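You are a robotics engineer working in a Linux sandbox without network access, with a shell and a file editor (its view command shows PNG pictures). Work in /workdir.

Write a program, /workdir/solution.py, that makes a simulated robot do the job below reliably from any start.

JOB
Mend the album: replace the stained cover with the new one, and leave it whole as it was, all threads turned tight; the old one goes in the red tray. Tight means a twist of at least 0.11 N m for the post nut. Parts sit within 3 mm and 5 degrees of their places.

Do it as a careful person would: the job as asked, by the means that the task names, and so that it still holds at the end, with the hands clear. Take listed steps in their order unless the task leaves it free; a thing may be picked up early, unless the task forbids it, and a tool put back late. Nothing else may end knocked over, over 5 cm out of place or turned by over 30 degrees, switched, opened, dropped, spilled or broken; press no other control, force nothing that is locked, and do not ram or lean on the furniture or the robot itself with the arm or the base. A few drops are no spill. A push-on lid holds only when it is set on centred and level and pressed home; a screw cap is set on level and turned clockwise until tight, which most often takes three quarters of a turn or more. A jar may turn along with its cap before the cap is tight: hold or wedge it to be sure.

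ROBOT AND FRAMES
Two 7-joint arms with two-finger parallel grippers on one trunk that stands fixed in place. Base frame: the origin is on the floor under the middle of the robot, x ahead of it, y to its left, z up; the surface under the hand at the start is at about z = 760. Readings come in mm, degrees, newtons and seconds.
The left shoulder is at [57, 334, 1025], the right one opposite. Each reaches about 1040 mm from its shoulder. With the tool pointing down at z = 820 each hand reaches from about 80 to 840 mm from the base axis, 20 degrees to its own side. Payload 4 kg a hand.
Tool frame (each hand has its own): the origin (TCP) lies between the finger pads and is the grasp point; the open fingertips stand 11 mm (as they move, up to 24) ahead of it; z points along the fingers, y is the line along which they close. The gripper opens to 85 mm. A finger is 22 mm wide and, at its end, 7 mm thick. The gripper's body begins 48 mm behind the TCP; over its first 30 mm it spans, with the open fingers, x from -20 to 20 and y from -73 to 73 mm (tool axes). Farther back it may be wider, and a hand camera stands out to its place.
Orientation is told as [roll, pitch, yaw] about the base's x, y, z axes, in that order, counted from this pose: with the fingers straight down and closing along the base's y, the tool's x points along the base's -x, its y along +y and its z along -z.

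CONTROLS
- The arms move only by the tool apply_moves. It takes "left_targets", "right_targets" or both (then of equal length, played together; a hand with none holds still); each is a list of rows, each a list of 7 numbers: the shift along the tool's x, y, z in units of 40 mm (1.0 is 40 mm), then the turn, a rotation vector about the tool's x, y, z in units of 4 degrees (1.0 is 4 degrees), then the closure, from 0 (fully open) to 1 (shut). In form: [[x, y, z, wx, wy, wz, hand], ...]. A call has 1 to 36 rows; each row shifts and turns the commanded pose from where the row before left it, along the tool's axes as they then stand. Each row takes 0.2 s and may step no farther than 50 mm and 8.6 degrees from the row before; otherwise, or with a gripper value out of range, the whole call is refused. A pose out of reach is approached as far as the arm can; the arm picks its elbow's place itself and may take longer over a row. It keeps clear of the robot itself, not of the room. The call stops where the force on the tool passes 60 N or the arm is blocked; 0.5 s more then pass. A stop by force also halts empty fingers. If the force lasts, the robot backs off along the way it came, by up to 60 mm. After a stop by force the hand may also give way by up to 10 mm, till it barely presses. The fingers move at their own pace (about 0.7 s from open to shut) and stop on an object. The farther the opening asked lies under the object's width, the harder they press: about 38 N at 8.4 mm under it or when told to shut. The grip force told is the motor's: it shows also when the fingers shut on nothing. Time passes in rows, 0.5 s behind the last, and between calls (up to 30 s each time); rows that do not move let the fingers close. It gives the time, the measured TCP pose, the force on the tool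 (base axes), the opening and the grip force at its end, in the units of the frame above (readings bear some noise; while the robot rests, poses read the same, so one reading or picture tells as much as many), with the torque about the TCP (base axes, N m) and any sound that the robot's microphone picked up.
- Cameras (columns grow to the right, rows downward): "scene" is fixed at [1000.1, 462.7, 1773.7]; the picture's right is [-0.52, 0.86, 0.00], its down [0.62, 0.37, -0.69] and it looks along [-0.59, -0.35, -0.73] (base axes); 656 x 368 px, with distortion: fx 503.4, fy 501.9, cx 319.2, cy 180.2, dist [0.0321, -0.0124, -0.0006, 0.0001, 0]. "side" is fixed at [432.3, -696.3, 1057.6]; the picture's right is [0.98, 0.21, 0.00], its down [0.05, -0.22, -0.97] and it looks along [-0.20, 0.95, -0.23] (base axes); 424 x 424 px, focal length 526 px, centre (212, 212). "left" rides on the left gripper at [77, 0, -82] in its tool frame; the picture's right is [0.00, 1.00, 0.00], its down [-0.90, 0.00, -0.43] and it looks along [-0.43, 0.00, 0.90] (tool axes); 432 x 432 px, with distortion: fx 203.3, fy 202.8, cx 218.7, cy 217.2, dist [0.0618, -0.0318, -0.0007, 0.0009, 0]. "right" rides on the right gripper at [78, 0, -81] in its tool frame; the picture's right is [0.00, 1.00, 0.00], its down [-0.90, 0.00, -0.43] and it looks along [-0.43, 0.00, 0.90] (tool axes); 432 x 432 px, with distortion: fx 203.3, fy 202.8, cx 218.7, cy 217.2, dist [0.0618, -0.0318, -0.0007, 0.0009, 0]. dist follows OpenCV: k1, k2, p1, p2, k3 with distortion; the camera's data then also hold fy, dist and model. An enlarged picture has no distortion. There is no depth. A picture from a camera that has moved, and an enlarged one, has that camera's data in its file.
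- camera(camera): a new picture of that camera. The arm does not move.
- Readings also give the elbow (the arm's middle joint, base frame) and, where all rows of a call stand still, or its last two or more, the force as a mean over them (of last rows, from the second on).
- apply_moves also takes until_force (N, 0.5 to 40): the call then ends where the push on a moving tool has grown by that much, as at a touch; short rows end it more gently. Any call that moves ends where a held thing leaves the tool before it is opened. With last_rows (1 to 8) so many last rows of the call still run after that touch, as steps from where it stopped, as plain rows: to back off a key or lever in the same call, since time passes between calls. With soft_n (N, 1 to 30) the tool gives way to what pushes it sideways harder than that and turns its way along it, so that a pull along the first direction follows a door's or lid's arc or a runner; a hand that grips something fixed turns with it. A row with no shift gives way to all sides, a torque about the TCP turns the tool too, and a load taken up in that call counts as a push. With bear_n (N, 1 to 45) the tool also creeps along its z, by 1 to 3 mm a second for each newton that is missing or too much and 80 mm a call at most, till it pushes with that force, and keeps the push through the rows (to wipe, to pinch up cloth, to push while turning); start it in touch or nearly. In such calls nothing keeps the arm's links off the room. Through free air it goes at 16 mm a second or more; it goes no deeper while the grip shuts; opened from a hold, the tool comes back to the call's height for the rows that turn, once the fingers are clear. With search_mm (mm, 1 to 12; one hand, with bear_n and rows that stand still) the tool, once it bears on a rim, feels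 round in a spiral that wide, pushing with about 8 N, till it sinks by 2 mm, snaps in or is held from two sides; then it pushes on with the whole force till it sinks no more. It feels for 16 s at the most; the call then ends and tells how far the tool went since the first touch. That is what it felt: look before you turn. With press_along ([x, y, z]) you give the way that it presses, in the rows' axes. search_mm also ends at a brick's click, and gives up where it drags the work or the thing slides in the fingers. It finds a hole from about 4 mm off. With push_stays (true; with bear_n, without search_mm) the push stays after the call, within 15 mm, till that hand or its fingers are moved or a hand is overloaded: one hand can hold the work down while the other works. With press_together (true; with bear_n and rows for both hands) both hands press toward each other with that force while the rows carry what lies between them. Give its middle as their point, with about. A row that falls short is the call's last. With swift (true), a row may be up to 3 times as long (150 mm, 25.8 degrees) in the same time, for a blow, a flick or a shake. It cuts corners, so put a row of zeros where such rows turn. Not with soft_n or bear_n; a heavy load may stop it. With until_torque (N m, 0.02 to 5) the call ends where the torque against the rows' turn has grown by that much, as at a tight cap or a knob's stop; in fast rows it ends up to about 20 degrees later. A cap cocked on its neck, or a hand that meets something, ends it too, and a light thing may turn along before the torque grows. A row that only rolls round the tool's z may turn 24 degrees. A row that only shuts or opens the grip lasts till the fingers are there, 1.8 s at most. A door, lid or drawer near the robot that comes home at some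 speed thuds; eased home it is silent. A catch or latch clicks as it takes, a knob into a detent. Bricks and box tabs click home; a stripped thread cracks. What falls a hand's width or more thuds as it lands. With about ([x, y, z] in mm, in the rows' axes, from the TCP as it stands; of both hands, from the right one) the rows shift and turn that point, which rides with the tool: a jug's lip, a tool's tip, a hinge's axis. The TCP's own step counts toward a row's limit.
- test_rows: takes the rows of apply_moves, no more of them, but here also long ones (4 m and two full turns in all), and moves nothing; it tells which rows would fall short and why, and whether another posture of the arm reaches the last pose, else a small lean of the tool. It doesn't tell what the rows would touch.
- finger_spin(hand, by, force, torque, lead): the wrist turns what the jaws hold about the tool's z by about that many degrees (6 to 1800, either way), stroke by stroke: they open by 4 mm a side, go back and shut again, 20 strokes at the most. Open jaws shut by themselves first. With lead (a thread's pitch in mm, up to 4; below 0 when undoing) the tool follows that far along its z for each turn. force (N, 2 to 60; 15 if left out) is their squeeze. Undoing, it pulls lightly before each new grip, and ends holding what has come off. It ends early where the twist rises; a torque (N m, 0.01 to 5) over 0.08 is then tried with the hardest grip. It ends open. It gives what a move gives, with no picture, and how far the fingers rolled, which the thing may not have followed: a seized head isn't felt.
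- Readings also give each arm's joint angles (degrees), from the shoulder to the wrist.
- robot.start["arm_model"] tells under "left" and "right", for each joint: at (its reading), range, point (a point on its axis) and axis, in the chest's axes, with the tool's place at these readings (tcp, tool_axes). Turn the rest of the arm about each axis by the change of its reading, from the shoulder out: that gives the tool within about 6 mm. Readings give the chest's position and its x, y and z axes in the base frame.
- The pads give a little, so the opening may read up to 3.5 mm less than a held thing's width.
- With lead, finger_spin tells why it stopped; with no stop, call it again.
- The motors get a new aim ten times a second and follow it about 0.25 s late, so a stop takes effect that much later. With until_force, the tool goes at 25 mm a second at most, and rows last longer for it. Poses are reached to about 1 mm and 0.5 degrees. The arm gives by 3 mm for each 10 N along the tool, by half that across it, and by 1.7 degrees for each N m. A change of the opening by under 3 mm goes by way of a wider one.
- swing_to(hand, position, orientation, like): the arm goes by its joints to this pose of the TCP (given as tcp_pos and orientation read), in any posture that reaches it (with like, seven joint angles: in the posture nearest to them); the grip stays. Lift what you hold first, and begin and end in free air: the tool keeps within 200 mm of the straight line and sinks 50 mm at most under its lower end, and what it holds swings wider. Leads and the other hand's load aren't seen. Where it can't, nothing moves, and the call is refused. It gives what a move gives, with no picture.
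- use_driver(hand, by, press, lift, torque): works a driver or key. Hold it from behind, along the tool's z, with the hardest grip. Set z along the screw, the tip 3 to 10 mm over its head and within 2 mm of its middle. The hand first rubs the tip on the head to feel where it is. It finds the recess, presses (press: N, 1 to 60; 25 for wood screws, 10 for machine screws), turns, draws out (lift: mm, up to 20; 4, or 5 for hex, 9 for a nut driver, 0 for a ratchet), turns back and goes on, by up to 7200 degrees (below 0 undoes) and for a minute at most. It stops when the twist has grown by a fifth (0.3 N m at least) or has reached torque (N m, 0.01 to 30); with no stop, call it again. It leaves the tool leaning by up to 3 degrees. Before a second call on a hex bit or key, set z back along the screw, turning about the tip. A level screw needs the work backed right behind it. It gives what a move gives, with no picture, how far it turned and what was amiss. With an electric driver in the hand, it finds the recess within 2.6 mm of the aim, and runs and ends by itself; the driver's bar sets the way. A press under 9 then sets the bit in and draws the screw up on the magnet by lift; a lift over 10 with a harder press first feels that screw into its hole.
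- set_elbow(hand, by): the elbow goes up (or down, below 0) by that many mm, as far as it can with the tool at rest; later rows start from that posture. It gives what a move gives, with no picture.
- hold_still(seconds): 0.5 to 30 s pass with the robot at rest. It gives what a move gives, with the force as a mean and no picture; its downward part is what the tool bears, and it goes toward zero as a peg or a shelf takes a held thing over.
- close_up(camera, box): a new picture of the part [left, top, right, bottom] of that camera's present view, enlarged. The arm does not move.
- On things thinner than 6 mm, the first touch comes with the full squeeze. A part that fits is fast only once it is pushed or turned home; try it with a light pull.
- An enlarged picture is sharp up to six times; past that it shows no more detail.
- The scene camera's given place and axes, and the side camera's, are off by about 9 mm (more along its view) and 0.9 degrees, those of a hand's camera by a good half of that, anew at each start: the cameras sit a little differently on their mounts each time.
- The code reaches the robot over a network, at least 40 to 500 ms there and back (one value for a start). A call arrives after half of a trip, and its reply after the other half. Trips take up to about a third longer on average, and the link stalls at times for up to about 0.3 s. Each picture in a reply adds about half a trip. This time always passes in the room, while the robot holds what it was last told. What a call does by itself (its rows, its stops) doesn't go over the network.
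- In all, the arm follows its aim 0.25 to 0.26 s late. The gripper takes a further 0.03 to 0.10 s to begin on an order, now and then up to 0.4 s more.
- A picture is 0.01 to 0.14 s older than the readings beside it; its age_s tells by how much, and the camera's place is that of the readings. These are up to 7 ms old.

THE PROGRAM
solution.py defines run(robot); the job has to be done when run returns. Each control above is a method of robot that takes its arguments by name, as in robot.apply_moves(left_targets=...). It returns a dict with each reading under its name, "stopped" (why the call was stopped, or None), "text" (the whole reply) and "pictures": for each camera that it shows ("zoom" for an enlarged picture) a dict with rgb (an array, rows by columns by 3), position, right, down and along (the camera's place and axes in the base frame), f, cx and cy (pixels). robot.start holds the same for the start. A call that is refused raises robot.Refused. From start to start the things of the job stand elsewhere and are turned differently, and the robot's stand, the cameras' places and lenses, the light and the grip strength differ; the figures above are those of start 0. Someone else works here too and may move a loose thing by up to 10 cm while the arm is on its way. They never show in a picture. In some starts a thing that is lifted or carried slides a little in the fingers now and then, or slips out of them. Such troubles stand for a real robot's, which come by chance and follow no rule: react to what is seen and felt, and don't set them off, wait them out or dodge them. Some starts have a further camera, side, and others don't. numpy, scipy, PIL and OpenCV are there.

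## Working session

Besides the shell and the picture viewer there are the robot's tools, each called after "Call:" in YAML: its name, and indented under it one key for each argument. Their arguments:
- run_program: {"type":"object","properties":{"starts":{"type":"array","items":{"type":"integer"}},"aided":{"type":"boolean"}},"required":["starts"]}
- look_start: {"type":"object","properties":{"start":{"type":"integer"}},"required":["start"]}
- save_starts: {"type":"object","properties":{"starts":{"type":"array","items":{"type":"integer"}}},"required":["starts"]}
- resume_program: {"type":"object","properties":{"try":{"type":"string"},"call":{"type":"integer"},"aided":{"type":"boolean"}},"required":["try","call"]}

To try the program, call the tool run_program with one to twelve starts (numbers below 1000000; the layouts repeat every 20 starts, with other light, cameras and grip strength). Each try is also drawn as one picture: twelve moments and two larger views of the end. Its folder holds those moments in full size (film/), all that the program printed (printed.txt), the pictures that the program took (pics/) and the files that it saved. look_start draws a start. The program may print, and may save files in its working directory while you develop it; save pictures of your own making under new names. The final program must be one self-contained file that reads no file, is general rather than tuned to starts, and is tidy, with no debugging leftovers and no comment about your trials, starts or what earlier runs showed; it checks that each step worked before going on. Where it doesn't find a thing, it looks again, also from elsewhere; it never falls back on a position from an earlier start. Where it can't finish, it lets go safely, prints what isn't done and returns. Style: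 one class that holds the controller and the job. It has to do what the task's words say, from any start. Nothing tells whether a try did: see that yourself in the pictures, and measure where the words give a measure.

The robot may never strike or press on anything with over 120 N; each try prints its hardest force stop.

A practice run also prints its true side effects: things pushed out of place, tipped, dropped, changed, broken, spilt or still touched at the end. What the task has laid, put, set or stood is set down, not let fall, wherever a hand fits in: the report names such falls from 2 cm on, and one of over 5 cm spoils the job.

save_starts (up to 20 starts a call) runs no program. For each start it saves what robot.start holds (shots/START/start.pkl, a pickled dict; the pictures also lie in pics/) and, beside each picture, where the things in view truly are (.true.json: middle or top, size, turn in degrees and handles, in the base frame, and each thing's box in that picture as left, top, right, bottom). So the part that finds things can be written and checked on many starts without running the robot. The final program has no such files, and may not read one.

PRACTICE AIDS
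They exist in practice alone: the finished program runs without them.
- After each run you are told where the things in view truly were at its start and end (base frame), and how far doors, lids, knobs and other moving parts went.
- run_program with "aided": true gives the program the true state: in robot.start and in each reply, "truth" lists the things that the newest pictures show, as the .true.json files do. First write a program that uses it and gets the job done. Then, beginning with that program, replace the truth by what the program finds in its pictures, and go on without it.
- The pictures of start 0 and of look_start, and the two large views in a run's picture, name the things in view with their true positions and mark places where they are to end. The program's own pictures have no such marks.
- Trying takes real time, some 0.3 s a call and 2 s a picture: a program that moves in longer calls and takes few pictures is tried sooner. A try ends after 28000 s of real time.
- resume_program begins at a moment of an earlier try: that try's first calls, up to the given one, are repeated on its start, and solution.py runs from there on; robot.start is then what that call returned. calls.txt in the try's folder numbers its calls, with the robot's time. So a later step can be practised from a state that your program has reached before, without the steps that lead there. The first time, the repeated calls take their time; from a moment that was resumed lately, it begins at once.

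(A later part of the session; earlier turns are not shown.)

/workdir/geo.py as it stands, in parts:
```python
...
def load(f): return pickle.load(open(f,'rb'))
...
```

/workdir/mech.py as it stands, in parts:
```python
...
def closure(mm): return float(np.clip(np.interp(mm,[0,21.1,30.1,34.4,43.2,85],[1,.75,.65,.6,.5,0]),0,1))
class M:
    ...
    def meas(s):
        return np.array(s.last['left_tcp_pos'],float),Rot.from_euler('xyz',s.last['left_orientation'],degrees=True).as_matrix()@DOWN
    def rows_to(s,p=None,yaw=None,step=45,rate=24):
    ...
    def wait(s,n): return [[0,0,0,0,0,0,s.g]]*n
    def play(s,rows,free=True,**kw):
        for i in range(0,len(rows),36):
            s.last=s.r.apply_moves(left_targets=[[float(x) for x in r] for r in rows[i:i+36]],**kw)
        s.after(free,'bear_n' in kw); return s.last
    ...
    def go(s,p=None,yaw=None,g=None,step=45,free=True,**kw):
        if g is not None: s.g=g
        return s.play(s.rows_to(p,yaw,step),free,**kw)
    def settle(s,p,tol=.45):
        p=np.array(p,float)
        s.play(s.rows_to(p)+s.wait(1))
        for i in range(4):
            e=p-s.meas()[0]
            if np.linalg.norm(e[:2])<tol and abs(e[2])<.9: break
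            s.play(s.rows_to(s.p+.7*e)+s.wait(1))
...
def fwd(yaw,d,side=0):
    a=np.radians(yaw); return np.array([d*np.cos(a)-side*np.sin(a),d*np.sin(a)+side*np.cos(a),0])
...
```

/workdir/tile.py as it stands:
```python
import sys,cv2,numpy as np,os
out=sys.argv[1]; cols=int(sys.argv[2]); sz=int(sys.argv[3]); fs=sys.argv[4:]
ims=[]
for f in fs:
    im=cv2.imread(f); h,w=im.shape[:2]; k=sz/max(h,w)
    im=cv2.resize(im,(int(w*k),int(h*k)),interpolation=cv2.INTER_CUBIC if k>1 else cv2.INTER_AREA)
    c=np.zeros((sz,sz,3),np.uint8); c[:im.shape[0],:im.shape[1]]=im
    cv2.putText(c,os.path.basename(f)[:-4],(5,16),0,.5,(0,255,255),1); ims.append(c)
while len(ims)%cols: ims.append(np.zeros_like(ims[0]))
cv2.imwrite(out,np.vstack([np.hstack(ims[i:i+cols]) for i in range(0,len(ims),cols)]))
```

Call:
run_program:
  starts: [2,4,5,6]
  aided: true

```text
start 2: the program ran to its end; ended at 570 s after 337 calls; force stops 0; side effects: none; picture: runs/014_start2/film.png
truly, at the start (base frame, mm): album middle [388.0, 83.0, 784.0], turned -55.0 degrees; new cover middle [431.0, 265.0, 777.0], turned -68.0 degrees; spine strip middle [363.0, 118.0, 796.0], turned -55.0 degrees; post nut middle [329.0, 94.0, 805.0], turned -55.0 degrees; post nut middle [398.0, 142.0, 805.0], turned -55.0 degrees; stained cover middle [388.0, 83.0, 787.0], turned -55.0 degrees; red tray top [377.0, -120.0, 764.0], turned -90.0 degrees; red tray middle [377.0, -120.0, 771.0], turned -90.0 degrees; blank board middle [615.0, -30.0, 761.0], turned 2.0 degrees; cover board middle [615.0, 220.0, 761.0], turned -87.0 degrees; blank board middle [620.0, 70.0, 761.0], turned -3.0 degrees; bone folder middle [725.0, 288.0, 763.0], turned -82.0 degrees
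truly, at the end (base frame, mm): album middle [356.0, 135.0, 784.0], turned -145.0 degrees; new cover middle [356.0, 135.0, 787.0], turned -145.0 degrees; spine strip middle [390.0, 160.0, 796.0], turned -144.0 degrees; post nut middle [366.0, 194.0, 805.0], turned -37.0 degrees; post nut middle [415.0, 125.0, 805.0], turned -47.0 degrees; stained cover middle [377.0, -116.0, 769.0], turned -90.0 degrees; red tray top [371.0, -117.0, 764.0], turned -89.0 degrees; cover rest middle [431.0, 265.0, 766.0], turned 22.0 degrees; red tray middle [371.0, -117.0, 771.0], turned -89.0 degrees; blank board middle [620.0, 70.0, 761.0], turned -3.0 degrees; blank board middle [615.0, -30.0, 761.0], turned 2.0 degrees; cover board middle [615.0, 220.0, 761.0], turned -87.0 degrees; eraser middle [730.0, 160.0, 766.0], turned -70.0 degrees; red thread middle [618.0, -551.0, 763.0]; pencil middle [745.0, 0.0, 764.0], turned 82.0 degrees; red thread tail middle [608.0, -571.0, 763.0]
alb 46.0
nut(0.9, 0) 346.3 [336.5, 88.5, 831.3] 268 Fz 0.8 T -0.04 op 20.7 stopped in row 5 (left hand): the force on the tool changed  alb 46.0
 on0 288 351.0 [337.2, 88.0, 830.3] -20 Fz 5.8 T -0.01 op 20.7  alb 46.0
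     (array([337.,  88., 811.]), 160.0)
 pull 364.5 [336.9, 88.6, 832.4] -20 Fz -3.9 T -0.02 op 20.6  alb 46.0
 on3 1152 388.7 [337.1, 88.1, 827.8] -20 Fz 2.8 T -0.06 op 20.8  alb 37.0
     (array([337.,  88., 808.]), 17.0)
 on6 2016 421.6 [334.6, 86.2, 825.2] -20 Fz 2.8 T 0.02 op 20.6  alb 36.0
     (array([334.,  86., 806.]), -128.0)
 on7 2196 434.7 [336.4, 84.2, 824.6] 89 Fz 0.2 T -0.05 op 20.9 stopped in row 1 (left hand): the torque grew by the amount  alb 31.0
     (array([337.,  84., 805.]), 54.0)
 more 436.0 [336.5, 84.1, 824.5] 85 Fz 11.1 T 0.26 op 21.3  alb 31.0
     (array([337.,  84., 805.]), 51.0)
 more 437.3 [336.8, 83.7, 824.4] 81 Fz 8.8 T 0.26 op 21.3  alb 30.0
     (array([337.,  84., 805.]), 48.0)
nut(0, 0) 465.8 [409.1, 127.4, 833.2] 268 Fz 1.3 T -0.03 op 20.8 stopped in row 4 (left hand): the force on the tool changed  alb 30.0
nut(0.9, 0) 473.1 [412.2, 126.4, 832.7] 268 Fz 0.2 T 0.03 op 20.8 stopped in row 4 (left hand): the force on the tool changed  alb 30.0
 on0 288 477.7 [412.6, 126.4, 832.0] -20 Fz -2.2 T 0.01 op 20.8  alb -42.0
     (array([413., 126., 814.]), 160.0)
 pull 489.7 [411.8, 126.3, 831.4] -20 Fz -2.6 T -0.06 op 21.0  alb -42.0
 on3 1152 511.1 [412.0, 126.7, 828.9] -20 Fz 0.4 T -0.05 op 21.2  alb -45.0
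     (array([413., 127., 808.]), 17.0)
 on6 2016 544.8 [412.7, 126.3, 825.7] -20 Fz 2.0 T -0.04 op 21.0  alb -49.0
     (array([413., 126., 806.]), -127.0)
 on7 2291 560.5 [415.2, 125.6, 824.4] -7 Fz -0.3 T -0.04 op 21.2 stopped in row 1 (left hand): the torque grew by the amount  alb -54.0
     (array([414., 126., 805.]), -42.0)
 more 561.8 [415.5, 125.4, 824.3] -10 Fz 10.3 T 0.22 op 21.2  alb -54.0
     (array([415., 126., 805.]), -44.0)
 more 563.0 [416.2, 125.0, 824.0] -14 Fz 8.5 T 0.21 op 21.2  alb -55.0
     (array([415., 125., 805.]), -47.0)
['stopped', 'text', 't', 'left_tcp_pos', 'left_orientation', 'left_contact_force', 'left_mean force', 'left_torque', 'left_opening', 'left_gripper_force', 'left_joint angles', 'left_elbow', 'right_tcp_pos', 'right_orientation', 'right_contact_force', 'right_mean force', 'right_torque', 'right_opening', 'right_gripper_force', 'right_joint angles', 'right_elbow', "left joints allow a turn about the tool's z of", 'chest position', 'chest axes', 'truth', 'pictures']

start 4: the program ran to its end; ended at 614 s after 331 calls; force stops 0; side effects: none; picture: runs/014_start4/film.png
truly, at the start (base frame, mm): album middle [374.0, 111.0, 784.0], turned -84.0 degrees; new cover middle [333.0, 252.0, 777.0], turned -92.0 degrees; spine strip middle [370.0, 154.0, 796.0], turned -84.0 degrees; post nut middle [328.0, 150.0, 805.0], turned -84.0 degrees; post nut middle [411.0, 158.0, 805.0], turned -84.0 degrees; stained cover middle [374.0, 111.0, 787.0], turned -84.0 degrees; red tray top [377.0, -120.0, 764.0], turned -90.0 degrees; red tray middle [377.0, -120.0, 771.0], turned -90.0 degrees; cover rest middle [333.0, 252.0, 766.0], turned -2.0 degrees; blank board middle [615.0, -30.0, 761.0], turned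 2.0 degrees; cover board middle [615.0, 220.0, 761.0], turned -87.0 degrees; blank board middle [620.0, 70.0, 761.0], turned -3.0 degrees; bone folder middle [725.0, 288.0, 763.0], turned -82.0 degrees; eraser middle [730.0, 160.0, 766.0], turned -70.0 degrees
truly, at the end (base frame, mm): album middle [369.0, 107.0, 784.0], turned -94.0 degrees; new cover middle [368.0, 107.0, 787.0], turned -94.0 degrees; spine strip middle [371.0, 149.0, 796.0], turned -94.0 degrees; post nut middle [329.0, 152.0, 805.0], turned 9.0 degrees; post nut middle [413.0, 147.0, 805.0], turned 20.0 degrees; stained cover middle [375.0, -117.0, 769.0], turned -90.0 degrees; red tray top [370.0, -118.0, 764.0], turned -89.0 degrees; cover rest middle [333.0, 252.0, 766.0], turned -2.0 degrees; red tray middle [370.0, -118.0, 771.0], turned -89.0 degrees; blank board middle [620.0, 70.0, 761.0], turned -3.0 degrees; blank board middle [615.0, -30.0, 761.0], turned 2.0 degrees; cover board middle [615.0, 220.0, 761.0], turned -87.0 degrees; eraser middle [730.0, 160.0, 766.0], turned -70.0 degrees; pencil middle [745.0, 0.0, 764.0], turned 82.0 degrees; bone folder middle [725.0, 288.0, 763.0], turned -82.0 degrees; ruler middle [795.0, 100.0, 761.0], turned -88.0 degrees
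3] 16 Fz 0.1 T -0.02 op 18.1 stopped in row 11 (left hand): the force on the tool changed alb 16.0
(array([381., 113., 784.]), 16.0) (array([368., 154., 796.]), 16.0)
nut(0, 0) 383.6 [328.3, 142.8, 830.6] 268 Fz -0.6 T 0.01 op 20.9 stopped in row 5 (left hand): the force on the tool changed  alb 16.0
 on0 288 388.5 [328.7, 143.2, 830.6] -20 Fz -2.4 T 0.05 op 20.9  alb 14.0
     (array([328., 144., 811.]), 124.0)
 pull 402.9 [326.9, 143.4, 831.8] -20 Fz -1.8 T -0.05 op 20.8  alb 14.0
 on3 1152 427.2 [328.9, 142.9, 828.0] -20 Fz 2.0 T 0.0 op 20.8  alb 11.0
     (array([329., 143., 808.]), -20.0)
 on6 2016 458.2 [327.7, 142.6, 825.1] -20 Fz 0.0 T 0.0 op 20.5  alb 9.0
     (array([328., 143., 806.]), -164.0)
 on7 2193 475.2 [328.2, 141.4, 824.0] 91 Fz 0.2 T 0.05 op 21.4 stopped in row 1 (left hand): the torque grew by the amount  alb 5.0
     (array([328., 141., 805.]), 21.0)
 more 476.7 [328.3, 141.4, 823.9] 88 Fz 8.9 T 0.24 op 21.4  alb 5.0
     (array([328., 141., 805.]), 19.0)
 more 478.3 [328.2, 141.1, 823.5] 84 Fz 7.4 T 0.21 op 21.4  alb 5.0
     (array([328., 141., 805.]), 17.0)
nut(0, 0) 511.1 [411.7, 147.3, 830.9] 268 Fz 0.5 T 0.0 op 20.7 stopped in row 5 (left hand): the force on the tool changed  alb 5.0
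 on0 288 515.7 [412.4, 147.3, 830.2] -20 Fz 3.1 T -0.01 op 20.7  alb 4.0
     (array([413., 148., 811.]), 124.0)
 pull 528.2 [411.5, 147.4, 830.8] -20 Fz -3.5 T 0.03 op 20.8  alb 4.0
 on3 1152 550.5 [412.3, 147.5, 828.1] -20 Fz 1.8 T -0.03 op 20.8  alb 3.0
     (array([412., 148., 808.]), -20.0)
 on6 2016 586.7 [410.1, 147.5, 824.9] -20 Fz -0.2 T 0.03 op 20.9  alb 1.0
     (array([409., 148., 806.]), -164.0)
 on7 2192 602.1 [412.8, 147.2, 824.3] 92 Fz -0.3 T -0.05 op 21.0 stopped in row 1 (left hand): the torque grew by the amount  alb -3.0
     (array([413., 147., 805.]), 22.0)
 more 603.7 [412.9, 147.1, 824.1] 89 Fz 9.2 T 0.23 op 21.0  alb -3.0
     (array([413., 147., 805.]), 20.0)
 more 605.2 [413.0, 146.5, 823.7] 85 Fz 8.5 T 0.14 op 21.6  alb -3.0
     (array([413., 147., 805.]), 20.0)
['stopped', 'text', 't', 'left_tcp_pos', 'left_orientation', 'left_contact_force', 'left_mean force', 'left_torque', 'left_opening', 'left_gripper_force', 'left_joint angles', 'left_elbow', 'right_tcp_pos', 'right_orientation', 'right_contact_force', 'right_mean force', 'right_torque', 'right_opening', 'right_gripper_force', 'right_joint angles', 'right_elbow', "left joints allow a turn about the tool's z of", 'chest position', 'chest axes', 'truth', 'pictures']

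start 5: the program ran to its end; ended at 609 s after 339 calls; force stops 0; side effects: none; picture: runs/014_start5/film.png
truly, at the start (base frame, mm): album middle [412.0, 16.0, 784.0], turned -125.0 degrees; new cover middle [378.0, 227.0, 777.0], turned -101.0 degrees; spine strip middle [436.0, 52.0, 796.0], turned -125.0 degrees; post nut middle [402.0, 76.0, 805.0], turned -125.0 degrees; post nut middle [471.0, 28.0, 805.0], turned -125.0 degrees; stained cover middle [412.0, 16.0, 787.0], turned -125.0 degrees; red tray top [377.0, -170.0, 764.0], turned -90.0 degrees; cover board middle [615.0, 170.0, 761.0], turned -87.0 degrees; red tray middle [377.0, -170.0, 771.0], turned -90.0 degrees; bone folder middle [725.0, 238.0, 763.0], turned -82.0 degrees; blank board middle [615.0, -80.0, 761.0], turned 2.0 degrees; blank board middle [620.0, 20.0, 761.0], turned -3.0 degrees; eraser middle [730.0, 110.0, 766.0], turned -70.0 degrees; thread roll middle [802.0, -227.0, 783.0], turned -78.0 degrees; pencil middle [745.0, -50.0, 764.0], turned 82.0 degrees; ruler middle [795.0, 50.0, 761.0], turned -88.0 degrees
truly, at the end (base frame, mm): album middle [377.0, 41.0, 784.0], turned 152.0 degrees; new cover middle [377.0, 40.0, 787.0], turned 152.0 degrees; spine strip middle [456.0, 97.0, 763.0], turned 48.0 degrees; post nut middle [434.0, 58.0, 805.0], turned -73.0 degrees; post nut middle [395.0, -17.0, 805.0], turned -6.0 degrees; stained cover middle [376.0, -168.0, 769.0], turned -90.0 degrees; red tray top [371.0, -168.0, 764.0], turned -89.0 degrees; red tray middle [371.0, -168.0, 771.0], turned -89.0 degrees; cover rest middle [378.0, 227.0, 766.0], turned -11.0 degrees; blank board middle [620.0, 20.0, 761.0], turned -3.0 degrees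; blank board middle [615.0, -80.0, 761.0], turned 2.0 degrees; cover board middle [615.0, 170.0, 761.0], turned -87.0 degrees; eraser middle [730.0, 110.0, 766.0], turned -70.0 degrees; pencil middle [745.0, -50.0, 764.0], turned 82.0 degrees; red thread middle [618.0, -601.0, 763.0]; red thread tail middle [608.0, -621.0, 763.0]
alb -29.0
nut(0.9, 0) 373.2 [398.3, 72.1, 832.3] 268 Fz -2.8 T -0.04 op 20.6 stopped in row 4 (left hand): the force on the tool changed  alb -29.0
 on0 288 378.1 [399.8, 72.3, 831.8] -20 Fz -2.2 T 0.01 op 20.6  alb -82.0
     (array([400.,  72., 812.]), 88.0)
 pull 391.4 [398.7, 71.3, 831.2] -20 Fz -3.3 T 0.0 op 20.7  alb -82.0
 on3 1152 413.9 [397.0, 70.9, 828.0] -20 Fz -0.4 T 0.02 op 20.9  alb -83.0
     (array([396.,  71., 808.]), -56.0)
 on6 2016 447.3 [398.0, 70.4, 826.1] -20 Fz 2.4 T -0.01 op 20.9  alb -86.0
     (array([398.,  71., 806.]), 160.0)
 on7 2226 461.4 [398.7, 70.0, 824.7] 58 Fz -0.4 T 0.0 op 21.3 stopped in row 1 (left hand): the torque grew by the amount  alb 267.0
     (array([399.,  70., 805.]), -48.0)
 more 462.8 [399.8, 69.3, 824.3] 55 Fz 11.1 T 0.39 op 21.3  alb 266.0
     (array([400.,  70., 805.]), -50.0)
 more 464.4 [399.6, 69.3, 824.2] 50 Fz 7.4 T 0.28 op 21.3  alb 262.0
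     (array([400.,  69., 805.]), -54.0)
nut(0, 0) 495.0 [389.4, -13.6, 833.8] 267 Fz -0.3 T 0.0 op 20.7 stopped in row 5 (left hand): the force on the tool changed  alb 262.0
nut(0.9, 0) 502.7 [389.8, -13.3, 831.0] 267 Fz 0.2 T 0.0 op 20.7 stopped in row 5 (left hand): the force on the tool changed  alb 262.0
 on0 287 507.6 [389.5, -12.5, 830.2] -20 Fz 2.1 T 0.01 op 20.7  alb 262.0
     (array([389., -13., 811.]), 88.0)
 pull 520.0 [389.7, -13.2, 830.5] -20 Fz -2.0 T 0.03 op 20.8  alb 262.0
 on3 1151 548.8 [389.7, -14.6, 826.9] -20 Fz 0.8 T -0.01 op 20.8  alb 259.0
     (array([390., -15., 808.]), -55.0)
 on6 2015 583.8 [390.4, -13.3, 825.3] -20 Fz -0.4 T 0.01 op 20.7  alb 257.0
     (array([390., -13., 806.]), 160.0)
 on7 2177 596.8 [393.1, -14.4, 825.4] 106 Fz -0.1 T 0.05 op 21.4 stopped in row 1 (left hand): the torque grew by the amount  alb 248.0
     (array([393., -15., 805.]), 0.0)
 more 598.2 [394.4, -15.3, 825.1] 103 Fz 8.8 T 0.3 op 21.4  alb 246.0
     (array([395., -16., 805.]), -3.0)
 more 599.7 [395.1, -15.8, 824.8] 99 Fz 8.1 T 0.35 op 21.4  alb 242.0
     (array([395., -17., 805.]), -6.0)
['stopped', 'text', 't', 'left_tcp_pos', 'left_orientation', 'left_contact_force', 'left_mean force', 'left_torque', 'left_opening', 'left_gripper_force', 'left_joint angles', 'left_elbow', 'right_tcp_pos', 'right_orientation', 'right_contact_force', 'right_mean force', 'right_torque', 'right_opening', 'right_gripper_force', 'right_joint angles', 'right_elbow', "left joints allow a turn about the tool's z of", 'chest position', 'chest axes', 'truth', 'pictures']

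start 6: the program ran to its end; ended at 662 s after 333 calls; force stops 0; side effects: none; picture: runs/014_start6/film.png
truly, at the start (base frame, mm): album middle [385.0, 77.0, 784.0], turned -87.0 degrees; new cover middle [341.0, 215.0, 777.0], turned -94.0 degrees; spine strip middle [383.0, 120.0, 796.0], turned -87.0 degrees; post nut middle [341.0, 118.0, 805.0], turned -87.0 degrees; post nut middle [425.0, 122.0, 805.0], turned -87.0 degrees; stained cover middle [385.0, 77.0, 787.0], turned -87.0 degrees; red tray top [377.0, -120.0, 764.0], turned -90.0 degrees; cover board middle [615.0, 220.0, 761.0], turned -87.0 degrees; bone folder middle [725.0, 288.0, 763.0], turned -82.0 degrees; red tray middle [377.0, -120.0, 771.0], turned -90.0 degrees; blank board middle [615.0, -30.0, 761.0], turned 2.0 degrees; eraser middle [730.0, 160.0, 766.0], turned -70.0 degrees; blank board middle [620.0, 70.0, 761.0], turned -3.0 degrees; lamp post middle [944.0, 392.0, 1115.0], turned to 0.0 degrees (shut 0.0, open 60.0); pencil middle [745.0, 0.0, 764.0], turned 82.0 degrees; lamp switch middle [940.0, 350.0, 792.0], turned to 12.0 degrees (shut -12.0, open 12.0)
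truly, at the end (base frame, mm): album middle [380.0, 77.0, 784.0], turned -98.0 degrees; new cover middle [380.0, 78.0, 787.0], turned -98.0 degrees; spine strip middle [386.0, 119.0, 796.0], turned -98.0 degrees; post nut middle [345.0, 126.0, 805.0], turned 7.0 degrees; post nut middle [428.0, 114.0, 805.0], turned 12.0 degrees; stained cover middle [373.0, -118.0, 769.0], turned -90.0 degrees; red tray top [366.0, -118.0, 764.0], turned -89.0 degrees; red tray middle [366.0, -118.0, 771.0], turned -89.0 degrees; cover rest middle [341.0, 215.0, 766.0], turned -4.0 degrees; blank board middle [620.0, 70.0, 761.0], turned -3.0 degrees; blank board middle [615.0, -30.0, 761.0], turned 2.0 degrees; cover board middle [615.0, 220.0, 761.0], turned -87.0 degrees; pencil middle [745.0, 0.0, 764.0], turned 82.0 degrees; eraser middle [730.0, 160.0, 766.0], turned -70.0 degrees; ruler middle [795.0, 100.0, 761.0], turned -88.0 degrees; red thread middle [618.0, -551.0, 763.0]
truly, parts that move: lamp post turns from 0 (shut) to 60 (open) degrees: 0 at the start, 0 to 0 on the way, 0 at the end; lamp switch turns from -12 (shut) to 12 (open) degrees: 12 at the start, 12 to 12 on the way, 12 at the end
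 tool changed  alb 11.0
 on0 288 405.4 [342.4, 111.3, 830.4] -20 Fz 1.1 T -0.02 op 20.9  alb 10.0
     (array([342., 111., 811.]), 124.0)
 pull 418.3 [341.4, 112.0, 830.8] -20 Fz -3.2 T -0.01 op 21.0  alb 10.0
 on3 1152 440.6 [342.6, 111.6, 827.4] -20 Fz 1.1 T -0.02 op 20.7  alb 9.0
     (array([343., 112., 808.]), -20.0)
 on6 2016 474.4 [342.3, 111.0, 825.5] -20 Fz 2.7 T -0.01 op 20.7  alb 8.0
     (array([342., 111., 806.]), -164.0)
 on7 2187 488.6 [342.8, 109.6, 824.2] 97 Fz 0.3 T -0.07 op 20.9 stopped in row 1 (left hand): the torque grew by the amount  alb 5.0
     (array([343., 110., 805.]), 26.0)
 more 490.5 [342.8, 109.5, 824.2] 94 Fz 10.0 T 0.2 op 21.2  alb 5.0
     (array([343., 110., 805.]), 23.0)
 more 492.4 [343.0, 109.2, 824.1] 90 Fz 6.9 T 0.27 op 21.2  alb 4.0
     (array([343., 110., 805.]), 20.0)
nut(0, 0) 531.6 [427.4, 116.3, 833.1] 267 Fz -1.2 T 0.04 op 20.7 stopped in row 4 (left hand): the force on the tool changed  alb 4.0
nut(0.9, 0) 540.7 [427.5, 115.9, 833.3] 267 Fz 0.6 T -0.03 op 20.7 stopped in row 5 (left hand): the force on the tool changed  alb 4.0
nut(-0.9, 0) 549.9 [426.0, 114.7, 830.6] 267 Fz 0.4 T 0.0 op 20.7 stopped in row 5 (left hand): the force on the tool changed  alb 4.0
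 on0 287 554.8 [426.4, 116.3, 830.3] -20 Fz -3.0 T -0.02 op 20.7  alb 3.0
     (array([426., 116., 811.]), 124.0)
 pull 569.5 [426.9, 115.3, 830.7] -20 Fz -3.2 T 0.01 op 20.6  alb 3.0
 on3 1151 596.6 [426.2, 115.0, 827.6] -20 Fz 1.3 T 0.03 op 20.6  alb 1.0
     (array([426., 115., 808.]), -20.0)
 on6 2015 633.1 [426.5, 114.2, 826.1] -20 Fz -0.1 T 0.04 op 20.7  alb -3.0
     (array([426., 114., 806.]), -163.0)
 on7 2194 647.8 [427.1, 113.5, 825.5] 90 Fz -0.5 T 0.03 op 20.9 stopped in row 1 (left hand): the torque grew by the amount  alb -7.0
     (array([427., 114., 805.]), 19.0)
 more 649.7 [427.5, 113.3, 825.4] 86 Fz 10.8 T 0.26 op 21.4  alb -8.0
     (array([427., 114., 805.]), 16.0)
 more 651.4 [427.9, 112.9, 825.2] 82 Fz 8.1 T 0.19 op 21.4  alb -8.0
     (array([428., 114., 805.]), 12.0)
['stopped', 'text', 't', 'left_tcp_pos', 'left_orientation', 'left_contact_force', 'left_mean force', 'left_torque', 'left_opening', 'left_gripper_force', 'left_joint angles', 'left_elbow', 'right_tcp_pos', 'right_orientation', 'right_contact_force', 'right_mean force', 'right_torque', 'right_opening', 'right_gripper_force', 'right_joint angles', 'right_elbow', "left joints allow a turn about the tool's z of", 'chest position', 'chest axes', 'truth', 'pictures']
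```

```bash
cd /workdir
for k in 2 4 5 6; do echo $k; grep -E "^(cover|strip|nut|\(array|pull|down|tray)" runs/014_start$k/printed.txt | sed 's/stopped in row//; s/(left hand): the force on the tool changed//; s/array//g' | cut -c1-150; done; python3 tile.py t.png 5 330 runs/014_start5/v_{n_hold,n_hand,n_on,t_view,t_pre,t_hold,t_above,t_on}.png runs/014_start4/v_{t_hold,t_above,r0top,r0grip,r0post,r0post2,r0above}.png runs/014_start6/v_{r1top,r1grip,r1post,r1post2,r1above}.png
```

```text
2
pull 112.8 [329.0, 94.2, 838.6] 268 Fz 0.5 T -0.02 op 20.8  alb 41.0
down 120.7 [499.0, -48.9, 786.6] 88 Fz 1.1 T -0.02 op 20.8  5   alb 41.0
pull 215.3 [391.9, 150.3, 837.4] 268 Fz -0.7 T 0.01 op 20.5  alb 46.0
down 223.2 [498.4, -105.7, 786.1] 88 Fz 2.0 T 0.01 op 20.5  5   alb 46.0
tray 254.4 [378.2, -76.8, 792.4] 0 Fz 0.6 T -0.01 op 24.6  6   alb 46.0
cover(0, 0) 285.2 [365.0, 119.3, 809.5] 46 Fz 0.2 T -0.01 op 24.8  17  alb 46.0
(([396.,  89., 784.]), 46.0) (([395.,  90., 787.]), 46.0)
strip(0, 0) 310.8 [365.4, 119.1, 818.2] 46 Fz 0.3 T 0.01 op 17.9  11  alb 46.0
(([396.,  89., 784.]), 46.0) (([365., 118., 796.]), 46.0)
nut(0, 0) 342.7 [336.5, 90.1, 834.3] 268 Fz -0.4 T 0.0 op 20.7  4   alb 46.0
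nut(0.9, 0) 346.3 [336.5, 88.5, 831.3] 268 Fz 0.8 T -0.04 op 20.7  5   alb 46.0
nut(0, 0) 465.8 [409.1, 127.4, 833.2] 268 Fz 1.3 T -0.03 op 20.8  4   alb 30.0
nut(0.9, 0) 473.1 [412.2, 126.4, 832.7] 268 Fz 0.2 T 0.03 op 20.8  4   alb 30.0
4
pull 121.2 [328.6, 149.5, 838.1] 268 Fz 0.1 T 0.0 op 20.7  alb 11.0
down 129.7 [498.5, -50.2, 785.8] 88 Fz 0.6 T 0.0 op 20.7  6   alb 11.0
pull 223.4 [410.1, 165.7, 837.5] 268 Fz -0.6 T -0.01 op 20.7  alb 16.0
down 232.2 [499.1, -104.9, 786.4] 88 Fz 0.2 T 0.02 op 20.7  6   alb 16.0
tray 273.6 [376.8, -77.1, 793.1] 0 Fz -0.1 T 0.02 op 24.7  6   alb 16.0
cover(0, 0) 304.0 [369.1, 153.9, 810.2] 16 Fz -0.2 T 0.01 op 24.8  18  alb 16.0
(([381., 113., 784.]), 16.0) (([380., 113., 787.]), 16.0)
strip(0, 0) 331.1 [369.1, 154.6, 832.7] 16 Fz 0.8 T 0.0 op 18.1  4   alb 16.0
strip(0.9, 0) 336.7 [370.2, 154.3, 833.4] 16 Fz -0.3 T 0.01 op 18.1  3   alb 16.0
strip(-0.9, 0) 346.2 [367.7, 153.7, 819.3] 16 Fz 0.1 T -0.02 op 18.1  11  alb 16.0
(([381., 113., 784.]), 16.0) (([368., 154., 796.]), 16.0)
nut(0, 0) 383.6 [328.3, 142.8, 830.6] 268 Fz -0.6 T 0.01 op 20.9  5   alb 16.0
nut(0, 0) 511.1 [411.7, 147.3, 830.9] 268 Fz 0.5 T 0.0 op 20.7  5   alb 5.0
5
pull 116.0 [402.0, 75.9, 838.4] 268 Fz 0.4 T -0.01 op 20.7  alb -33.0
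down 124.0 [498.7, -99.5, 786.4] 88 Fz 0.9 T 0.01 op 20.7  5   alb -33.0
pull 219.5 [472.0, 31.0, 838.4] 268 Fz -0.7 T 0.01 op 20.9  alb -29.0
down 227.6 [498.0, -155.9, 785.6] 88 Fz 0.4 T -0.02 op 20.9  6   alb -29.0
tray 268.7 [377.1, -127.0, 792.5] 0 Fz -0.2 T -0.03 op 25.4  6   alb -29.0
cover(0, 0) 301.6 [435.1, 51.5, 810.1] -29 Fz 0.4 T 0.01 op 25.2  17  alb -29.0
(([414.,  14., 784.]), -29.0) (([415.,  14., 787.]), -29.0)
strip(0, 0) 329.8 [434.3, 51.7, 817.2] -23 Fz 1.1 T 0.0 op 11.7  13  alb -29.0
(([414.,  14., 784.]), -29.0) (([440.,  81., 763.]), 154.0)
nut(0, 0) 365.8 [398.5, 72.2, 833.2] 268 Fz 0.5 T -0.02 op 20.6  5   alb -29.0
nut(0.9, 0) 373.2 [398.3, 72.1, 832.3] 268 Fz -2.8 T -0.04 op 20.6  4   alb -29.0
nut(0, 0) 495.0 [389.4, -13.6, 833.8] 267 Fz -0.3 T 0.0 op 20.7  5   alb 262.0
nut(0.9, 0) 502.7 [389.8, -13.3, 831.0] 267 Fz 0.2 T 0.0 op 20.7  5   alb 262.0
6
pull 127.4 [341.1, 117.9, 838.4] 268 Fz -0.2 T -0.01 op 21.1  alb 5.0
down 136.4 [498.6, -50.5, 786.0] 88 Fz 0.4 T -0.02 op 21.1  5   alb 5.0
pull 233.9 [424.9, 126.2, 838.3] 268 Fz 0.3 T -0.02 op 20.7  alb 11.0
down 243.0 [498.4, -105.5, 786.2] 88 Fz 0.2 T 0.0 op 20.7  6   alb 11.0
tray 290.3 [377.9, -77.5, 792.8] 0 Fz 0.4 T 0.0 op 24.8  5   alb 11.0
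cover(0, 0) 329.7 [383.9, 120.2, 810.3] 11 Fz 0.4 T 0.0 op 25.2  17  alb 11.0
(([392.,  78., 784.]), 11.0) (([392.,  79., 787.]), 11.0)
strip(0, 0) 361.1 [383.7, 119.8, 818.6] 11 Fz 0.0 T -0.04 op 18.1  12  alb 11.0
(([392.,  78., 784.]), 11.0) (([383., 120., 796.]), 11.0)
nut(0, 0) 400.2 [341.9, 112.5, 831.1] 268 Fz 0.4 T 0.01 op 20.9  6   alb 11.0
nut(0, 0) 531.6 [427.4, 116.3, 833.1] 267 Fz -1.2 T 0.04 op 20.7  4   alb 4.0
nut(0.9, 0) 540.7 [427.5, 115.9, 833.3] 267 Fz 0.6 T -0.03 op 20.7  5   alb 4.0
nut(-0.9, 0) 549.9 [426.0, 114.7, 830.6] 267 Fz 0.4 T 0.0 op 20.7  5   alb 4.0
```

View /workdir/t.png

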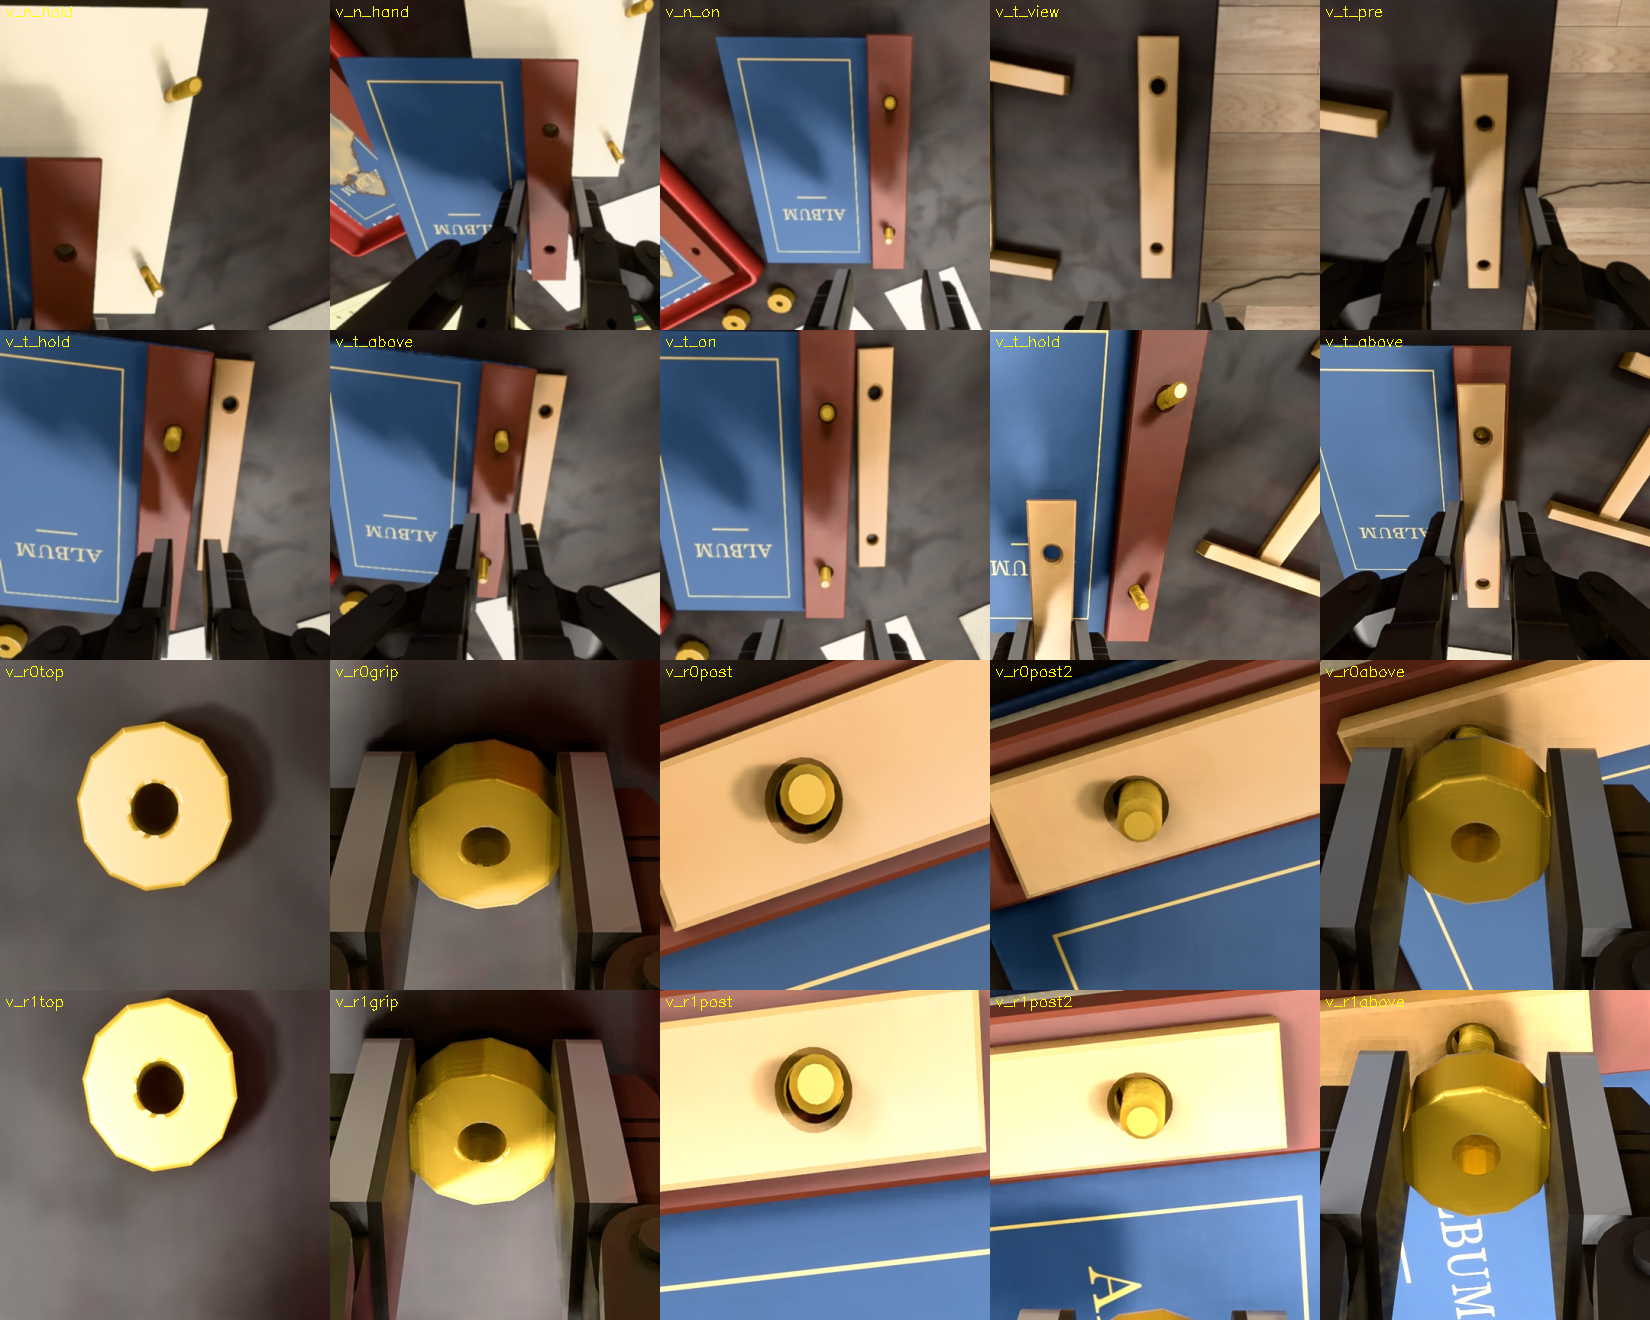

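```bash
cd /workdir
cat > exp.py <<'EOF'

def run(robot):
    m=M(robot)
    p=np.array(robot.start['right_tcp_pos']); d=(np.array([400,-450,1150])-p)/9/40
    robot.apply_moves(right_targets=[[-d[0],d[1],-d[2],0,0,0,0]]*9)
    m.go([340,-200,950],102,g=closure(30)); m.play(m.wait(2))
    for tag,yaw in(('sideA',102),('sideB',12)):
        m.go(None,yaw); m.play(m.wait(2)); o=robot.close_up(camera='side',box=[110,60,320,270]); pickle.dump((o['pictures']['zoom'],m.meas(),m.last['left_opening']),open(tag+'.pkl','wb'))
    f=lambda e:'%.1f,%.1f'%tuple(e[:2])
    for q in([336,90,870],[412,127,870],[560,20,870]):
      q=np.array(q,float)
      for yaw in(268,10):
        for mode in 'ABC':
            m.go(q+[0,0,10]+fwd(yaw,72),yaw); out=[]
            if mode=='A':
                m.settle(q,.3); out.append(f(m.meas()[0]-q))
                for i in range(4): m.play(m.rows_to(m.p-[0,0,2]),False); out.append(f(m.meas()[0]-q))
            else:
                m.play(m.rows_to(q+[0,0,8]),False)
                for i in range(8):
                    e=m.meas()[0]-q; out.append(f(e)); e[2]=0
                    m.play(m.rows_to(m.p-(.8 if mode=='B' else .5)*e-[0,0,2]),False)
            print(q[0],yaw,mode,' '.join(out),m.last['left_orientation'][:2])
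EOF
cat mech.py exp.py > solution.py
```

```text
(no output)
```

Call:
run_program:
  starts: [0]
  aided: true

```text
start 0: the program ran to its end; ended at 194 s after 180 calls; force stops 0; side effects: none; picture: runs/015_start0/film.png
truly, at the start (base frame, mm): album middle [430.0, 85.0, 784.0], turned -113.0 degrees; new cover middle [362.0, 274.0, 777.0], turned -99.0 degrees; spine strip middle [447.0, 125.0, 796.0], turned -113.0 degrees; post nut middle [409.0, 141.0, 805.0], turned -113.0 degrees; post nut middle [486.0, 108.0, 805.0], turned -113.0 degrees; stained cover middle [430.0, 85.0, 787.0], turned -113.0 degrees; red tray top [377.0, -120.0, 764.0], turned -90.0 degrees; blank board middle [615.0, -30.0, 761.0], turned 2.0 degrees; red tray middle [377.0, -120.0, 771.0], turned -90.0 degrees; blank board middle [620.0, 70.0, 761.0], turned -3.0 degrees; pencil middle [745.0, 0.0, 764.0], turned 82.0 degrees; cover board middle [615.0, 220.0, 761.0], turned -87.0 degrees; thread roll middle [802.0, -177.0, 783.0], turned -78.0 degrees; eraser middle [730.0, 160.0, 766.0], turned -70.0 degrees; bone folder middle [725.0, 288.0, 763.0], turned -82.0 degrees; ruler middle [795.0, 100.0, 761.0], turned -88.0 degrees
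truly, at the end (base frame, mm): album middle [430.0, 85.0, 784.0], turned -113.0 degrees; new cover middle [362.0, 274.0, 777.0], turned -99.0 degrees; spine strip middle [447.0, 125.0, 796.0], turned -113.0 degrees; post nut middle [409.0, 141.0, 805.0], turned -113.0 degrees; post nut middle [486.0, 108.0, 805.0], turned -113.0 degrees; stained cover middle [430.0, 85.0, 787.0], turned -113.0 degrees; red tray top [377.0, -120.0, 764.0], turned -90.0 degrees; blank board middle [615.0, -30.0, 761.0], turned 2.0 degrees; blank board middle [620.0, 70.0, 761.0], turned -3.0 degrees; pencil middle [745.0, 0.0, 764.0], turned 82.0 degrees; cover board middle [615.0, 220.0, 761.0], turned -87.0 degrees; eraser middle [730.0, 160.0, 766.0], turned -70.0 degrees; red tray middle [377.0, -120.0, 771.0], turned -90.0 degrees; ruler middle [795.0, 100.0, 761.0], turned -88.0 degrees; thread roll middle [802.0, -177.0, 783.0], turned -78.0 degrees; bone folder middle [725.0, 288.0, 763.0], turned -82.0 degrees
336.0 268 A 0.2,0.6 0.1,0.6 0.2,0.4 0.1,0.4 0.1,0.5 [0.0, -0.2]
336.0 268 B -0.4,1.0 -0.6,-1.0 0.0,0.6 0.5,-0.3 0.6,-0.3 -0.3,-0.2 -0.1,0.2 0.0,-0.1 [0.0, -0.2]
336.0 268 C -0.8,-0.2 -0.8,-0.5 0.1,0.1 0.4,0.7 0.7,-0.1 0.5,-0.2 -0.6,-0.7 0.3,0.8 [0.0, -0.2]
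336.0 10 A -0.7,0.0 -0.3,0.0 -0.1,0.0 0.3,-0.1 0.2,-0.2 [0.2, 0.2]
336.0 10 B -0.9,-0.7 0.5,-0.1 -0.1,1.0 0.4,0.0 -0.4,-0.3 0.4,0.3 -0.2,-0.6 0.4,0.3 [0.2, 0.2]
336.0 10 C -0.1,1.0 -0.3,-0.5 -0.5,-0.2 0.5,0.3 -0.5,0.0 0.1,-1.0 0.4,0.5 0.3,0.3 [0.2, 0.2]
412.0 268 A 0.2,0.1 0.1,0.1 -0.1,0.1 0.5,-0.2 0.2,-0.1 [-0.1, 0.0]
412.0 268 B -0.2,0.5 0.1,-0.2 -0.2,-0.1 -0.2,0.0 0.0,-0.1 0.1,-0.1 -0.2,0.3 0.4,-0.5 [0.0, 0.0]
412.0 268 C -0.8,-0.2 0.4,0.1 -0.4,0.3 -0.1,0.6 0.1,0.3 0.5,0.0 -0.6,-0.5 0.3,0.1 [-0.1, 0.0]
412.0 10 A -0.6,0.1 -0.6,0.0 -0.5,-0.1 -0.8,-0.3 -0.9,-0.2 [0.0, 0.2]
412.0 10 B -0.8,0.6 -0.4,-0.5 0.3,-0.2 0.2,0.0 0.2,-0.2 0.3,-0.1 -0.3,-0.3 -0.4,-0.2 [0.0, 0.0]
412.0 10 C -0.7,1.1 -0.1,0.0 -0.2,0.2 0.1,-1.0 -0.2,0.1 0.1,-0.2 0.0,-0.5 0.0,-0.2 [0.0, 0.0]
560.0 268 A 0.0,0.1 0.1,-0.1 -1.0,-0.7 -1.0,-0.5 0.0,0.3 [-0.1, -0.2]
560.0 268 B -0.3,-1.0 0.5,-0.1 0.1,0.6 -1.2,-0.1 1.0,0.0 -0.5,-0.3 0.0,0.0 0.1,0.1 [-0.1, -0.2]
560.0 268 C 0.1,-0.1 0.5,0.2 -0.6,-0.4 -0.6,-0.3 0.2,0.5 -0.7,-0.3 0.2,0.6 -0.7,-0.2 [-0.2, -0.2]
560.0 10 A 0.2,0.1 0.8,-0.7 0.5,-0.8 0.6,-0.7 0.5,-0.7 [-0.1, 0.1]
560.0 10 B 0.1,0.4 0.0,0.3 -0.7,-0.8 0.5,0.1 0.3,0.0 0.2,-0.2 -0.1,0.0 0.2,0.1 [-0.2, 0.1]
560.0 10 C 0.5,0.5 0.4,0.5 -0.7,-0.3 -0.6,-0.1 0.0,-0.5 0.3,-0.4 0.4,-0.3 -0.1,0.8 [0.0, 0.0]
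```

```bash
cd /workdir && cat > t3.py <<'EOF'
import pickle,numpy as np,cv2,glob
ims=[]
for t in('sideA','sideB'):
    p,(tcp,R),op=pickle.load(open(glob.glob('runs/015*')[0]+f'/{t}.pkl','rb'))
    ax=R[:,1] if t=='sideA' else R[:,0]
    u,z=np.meshgrid(np.arange(-110,110,.25),np.arange(130,-50,-.25))
    P=tcp+u[...,None]*ax+z[...,None]*np.array([0,0,1.])-p['position']
    d=P@p['along']; mp=np.dstack([p['f']*(P@p['right'])/d+p['cx'],p['f']*(P@p['down'])/d+p['cy']]).astype('f4')
    im=(255*(cv2.remap(p['rgb'],mp,None,cv2.INTER_CUBIC)/255.)**.55).astype('u1')[:,:,::-1].copy()
    for k in range(0,880,40): im[:,k]=im[:,k]//2+np.array([0,100,0],'u1')
    for k in range(0,720,40): im[k]=im[k]//2+np.array([0,100,0],'u1')
    ims.append(im); print(op)
cv2.imwrite('t.png',np.hstack(ims))
EOF
python3 t3.py
```

```text
29.7
29.7
```

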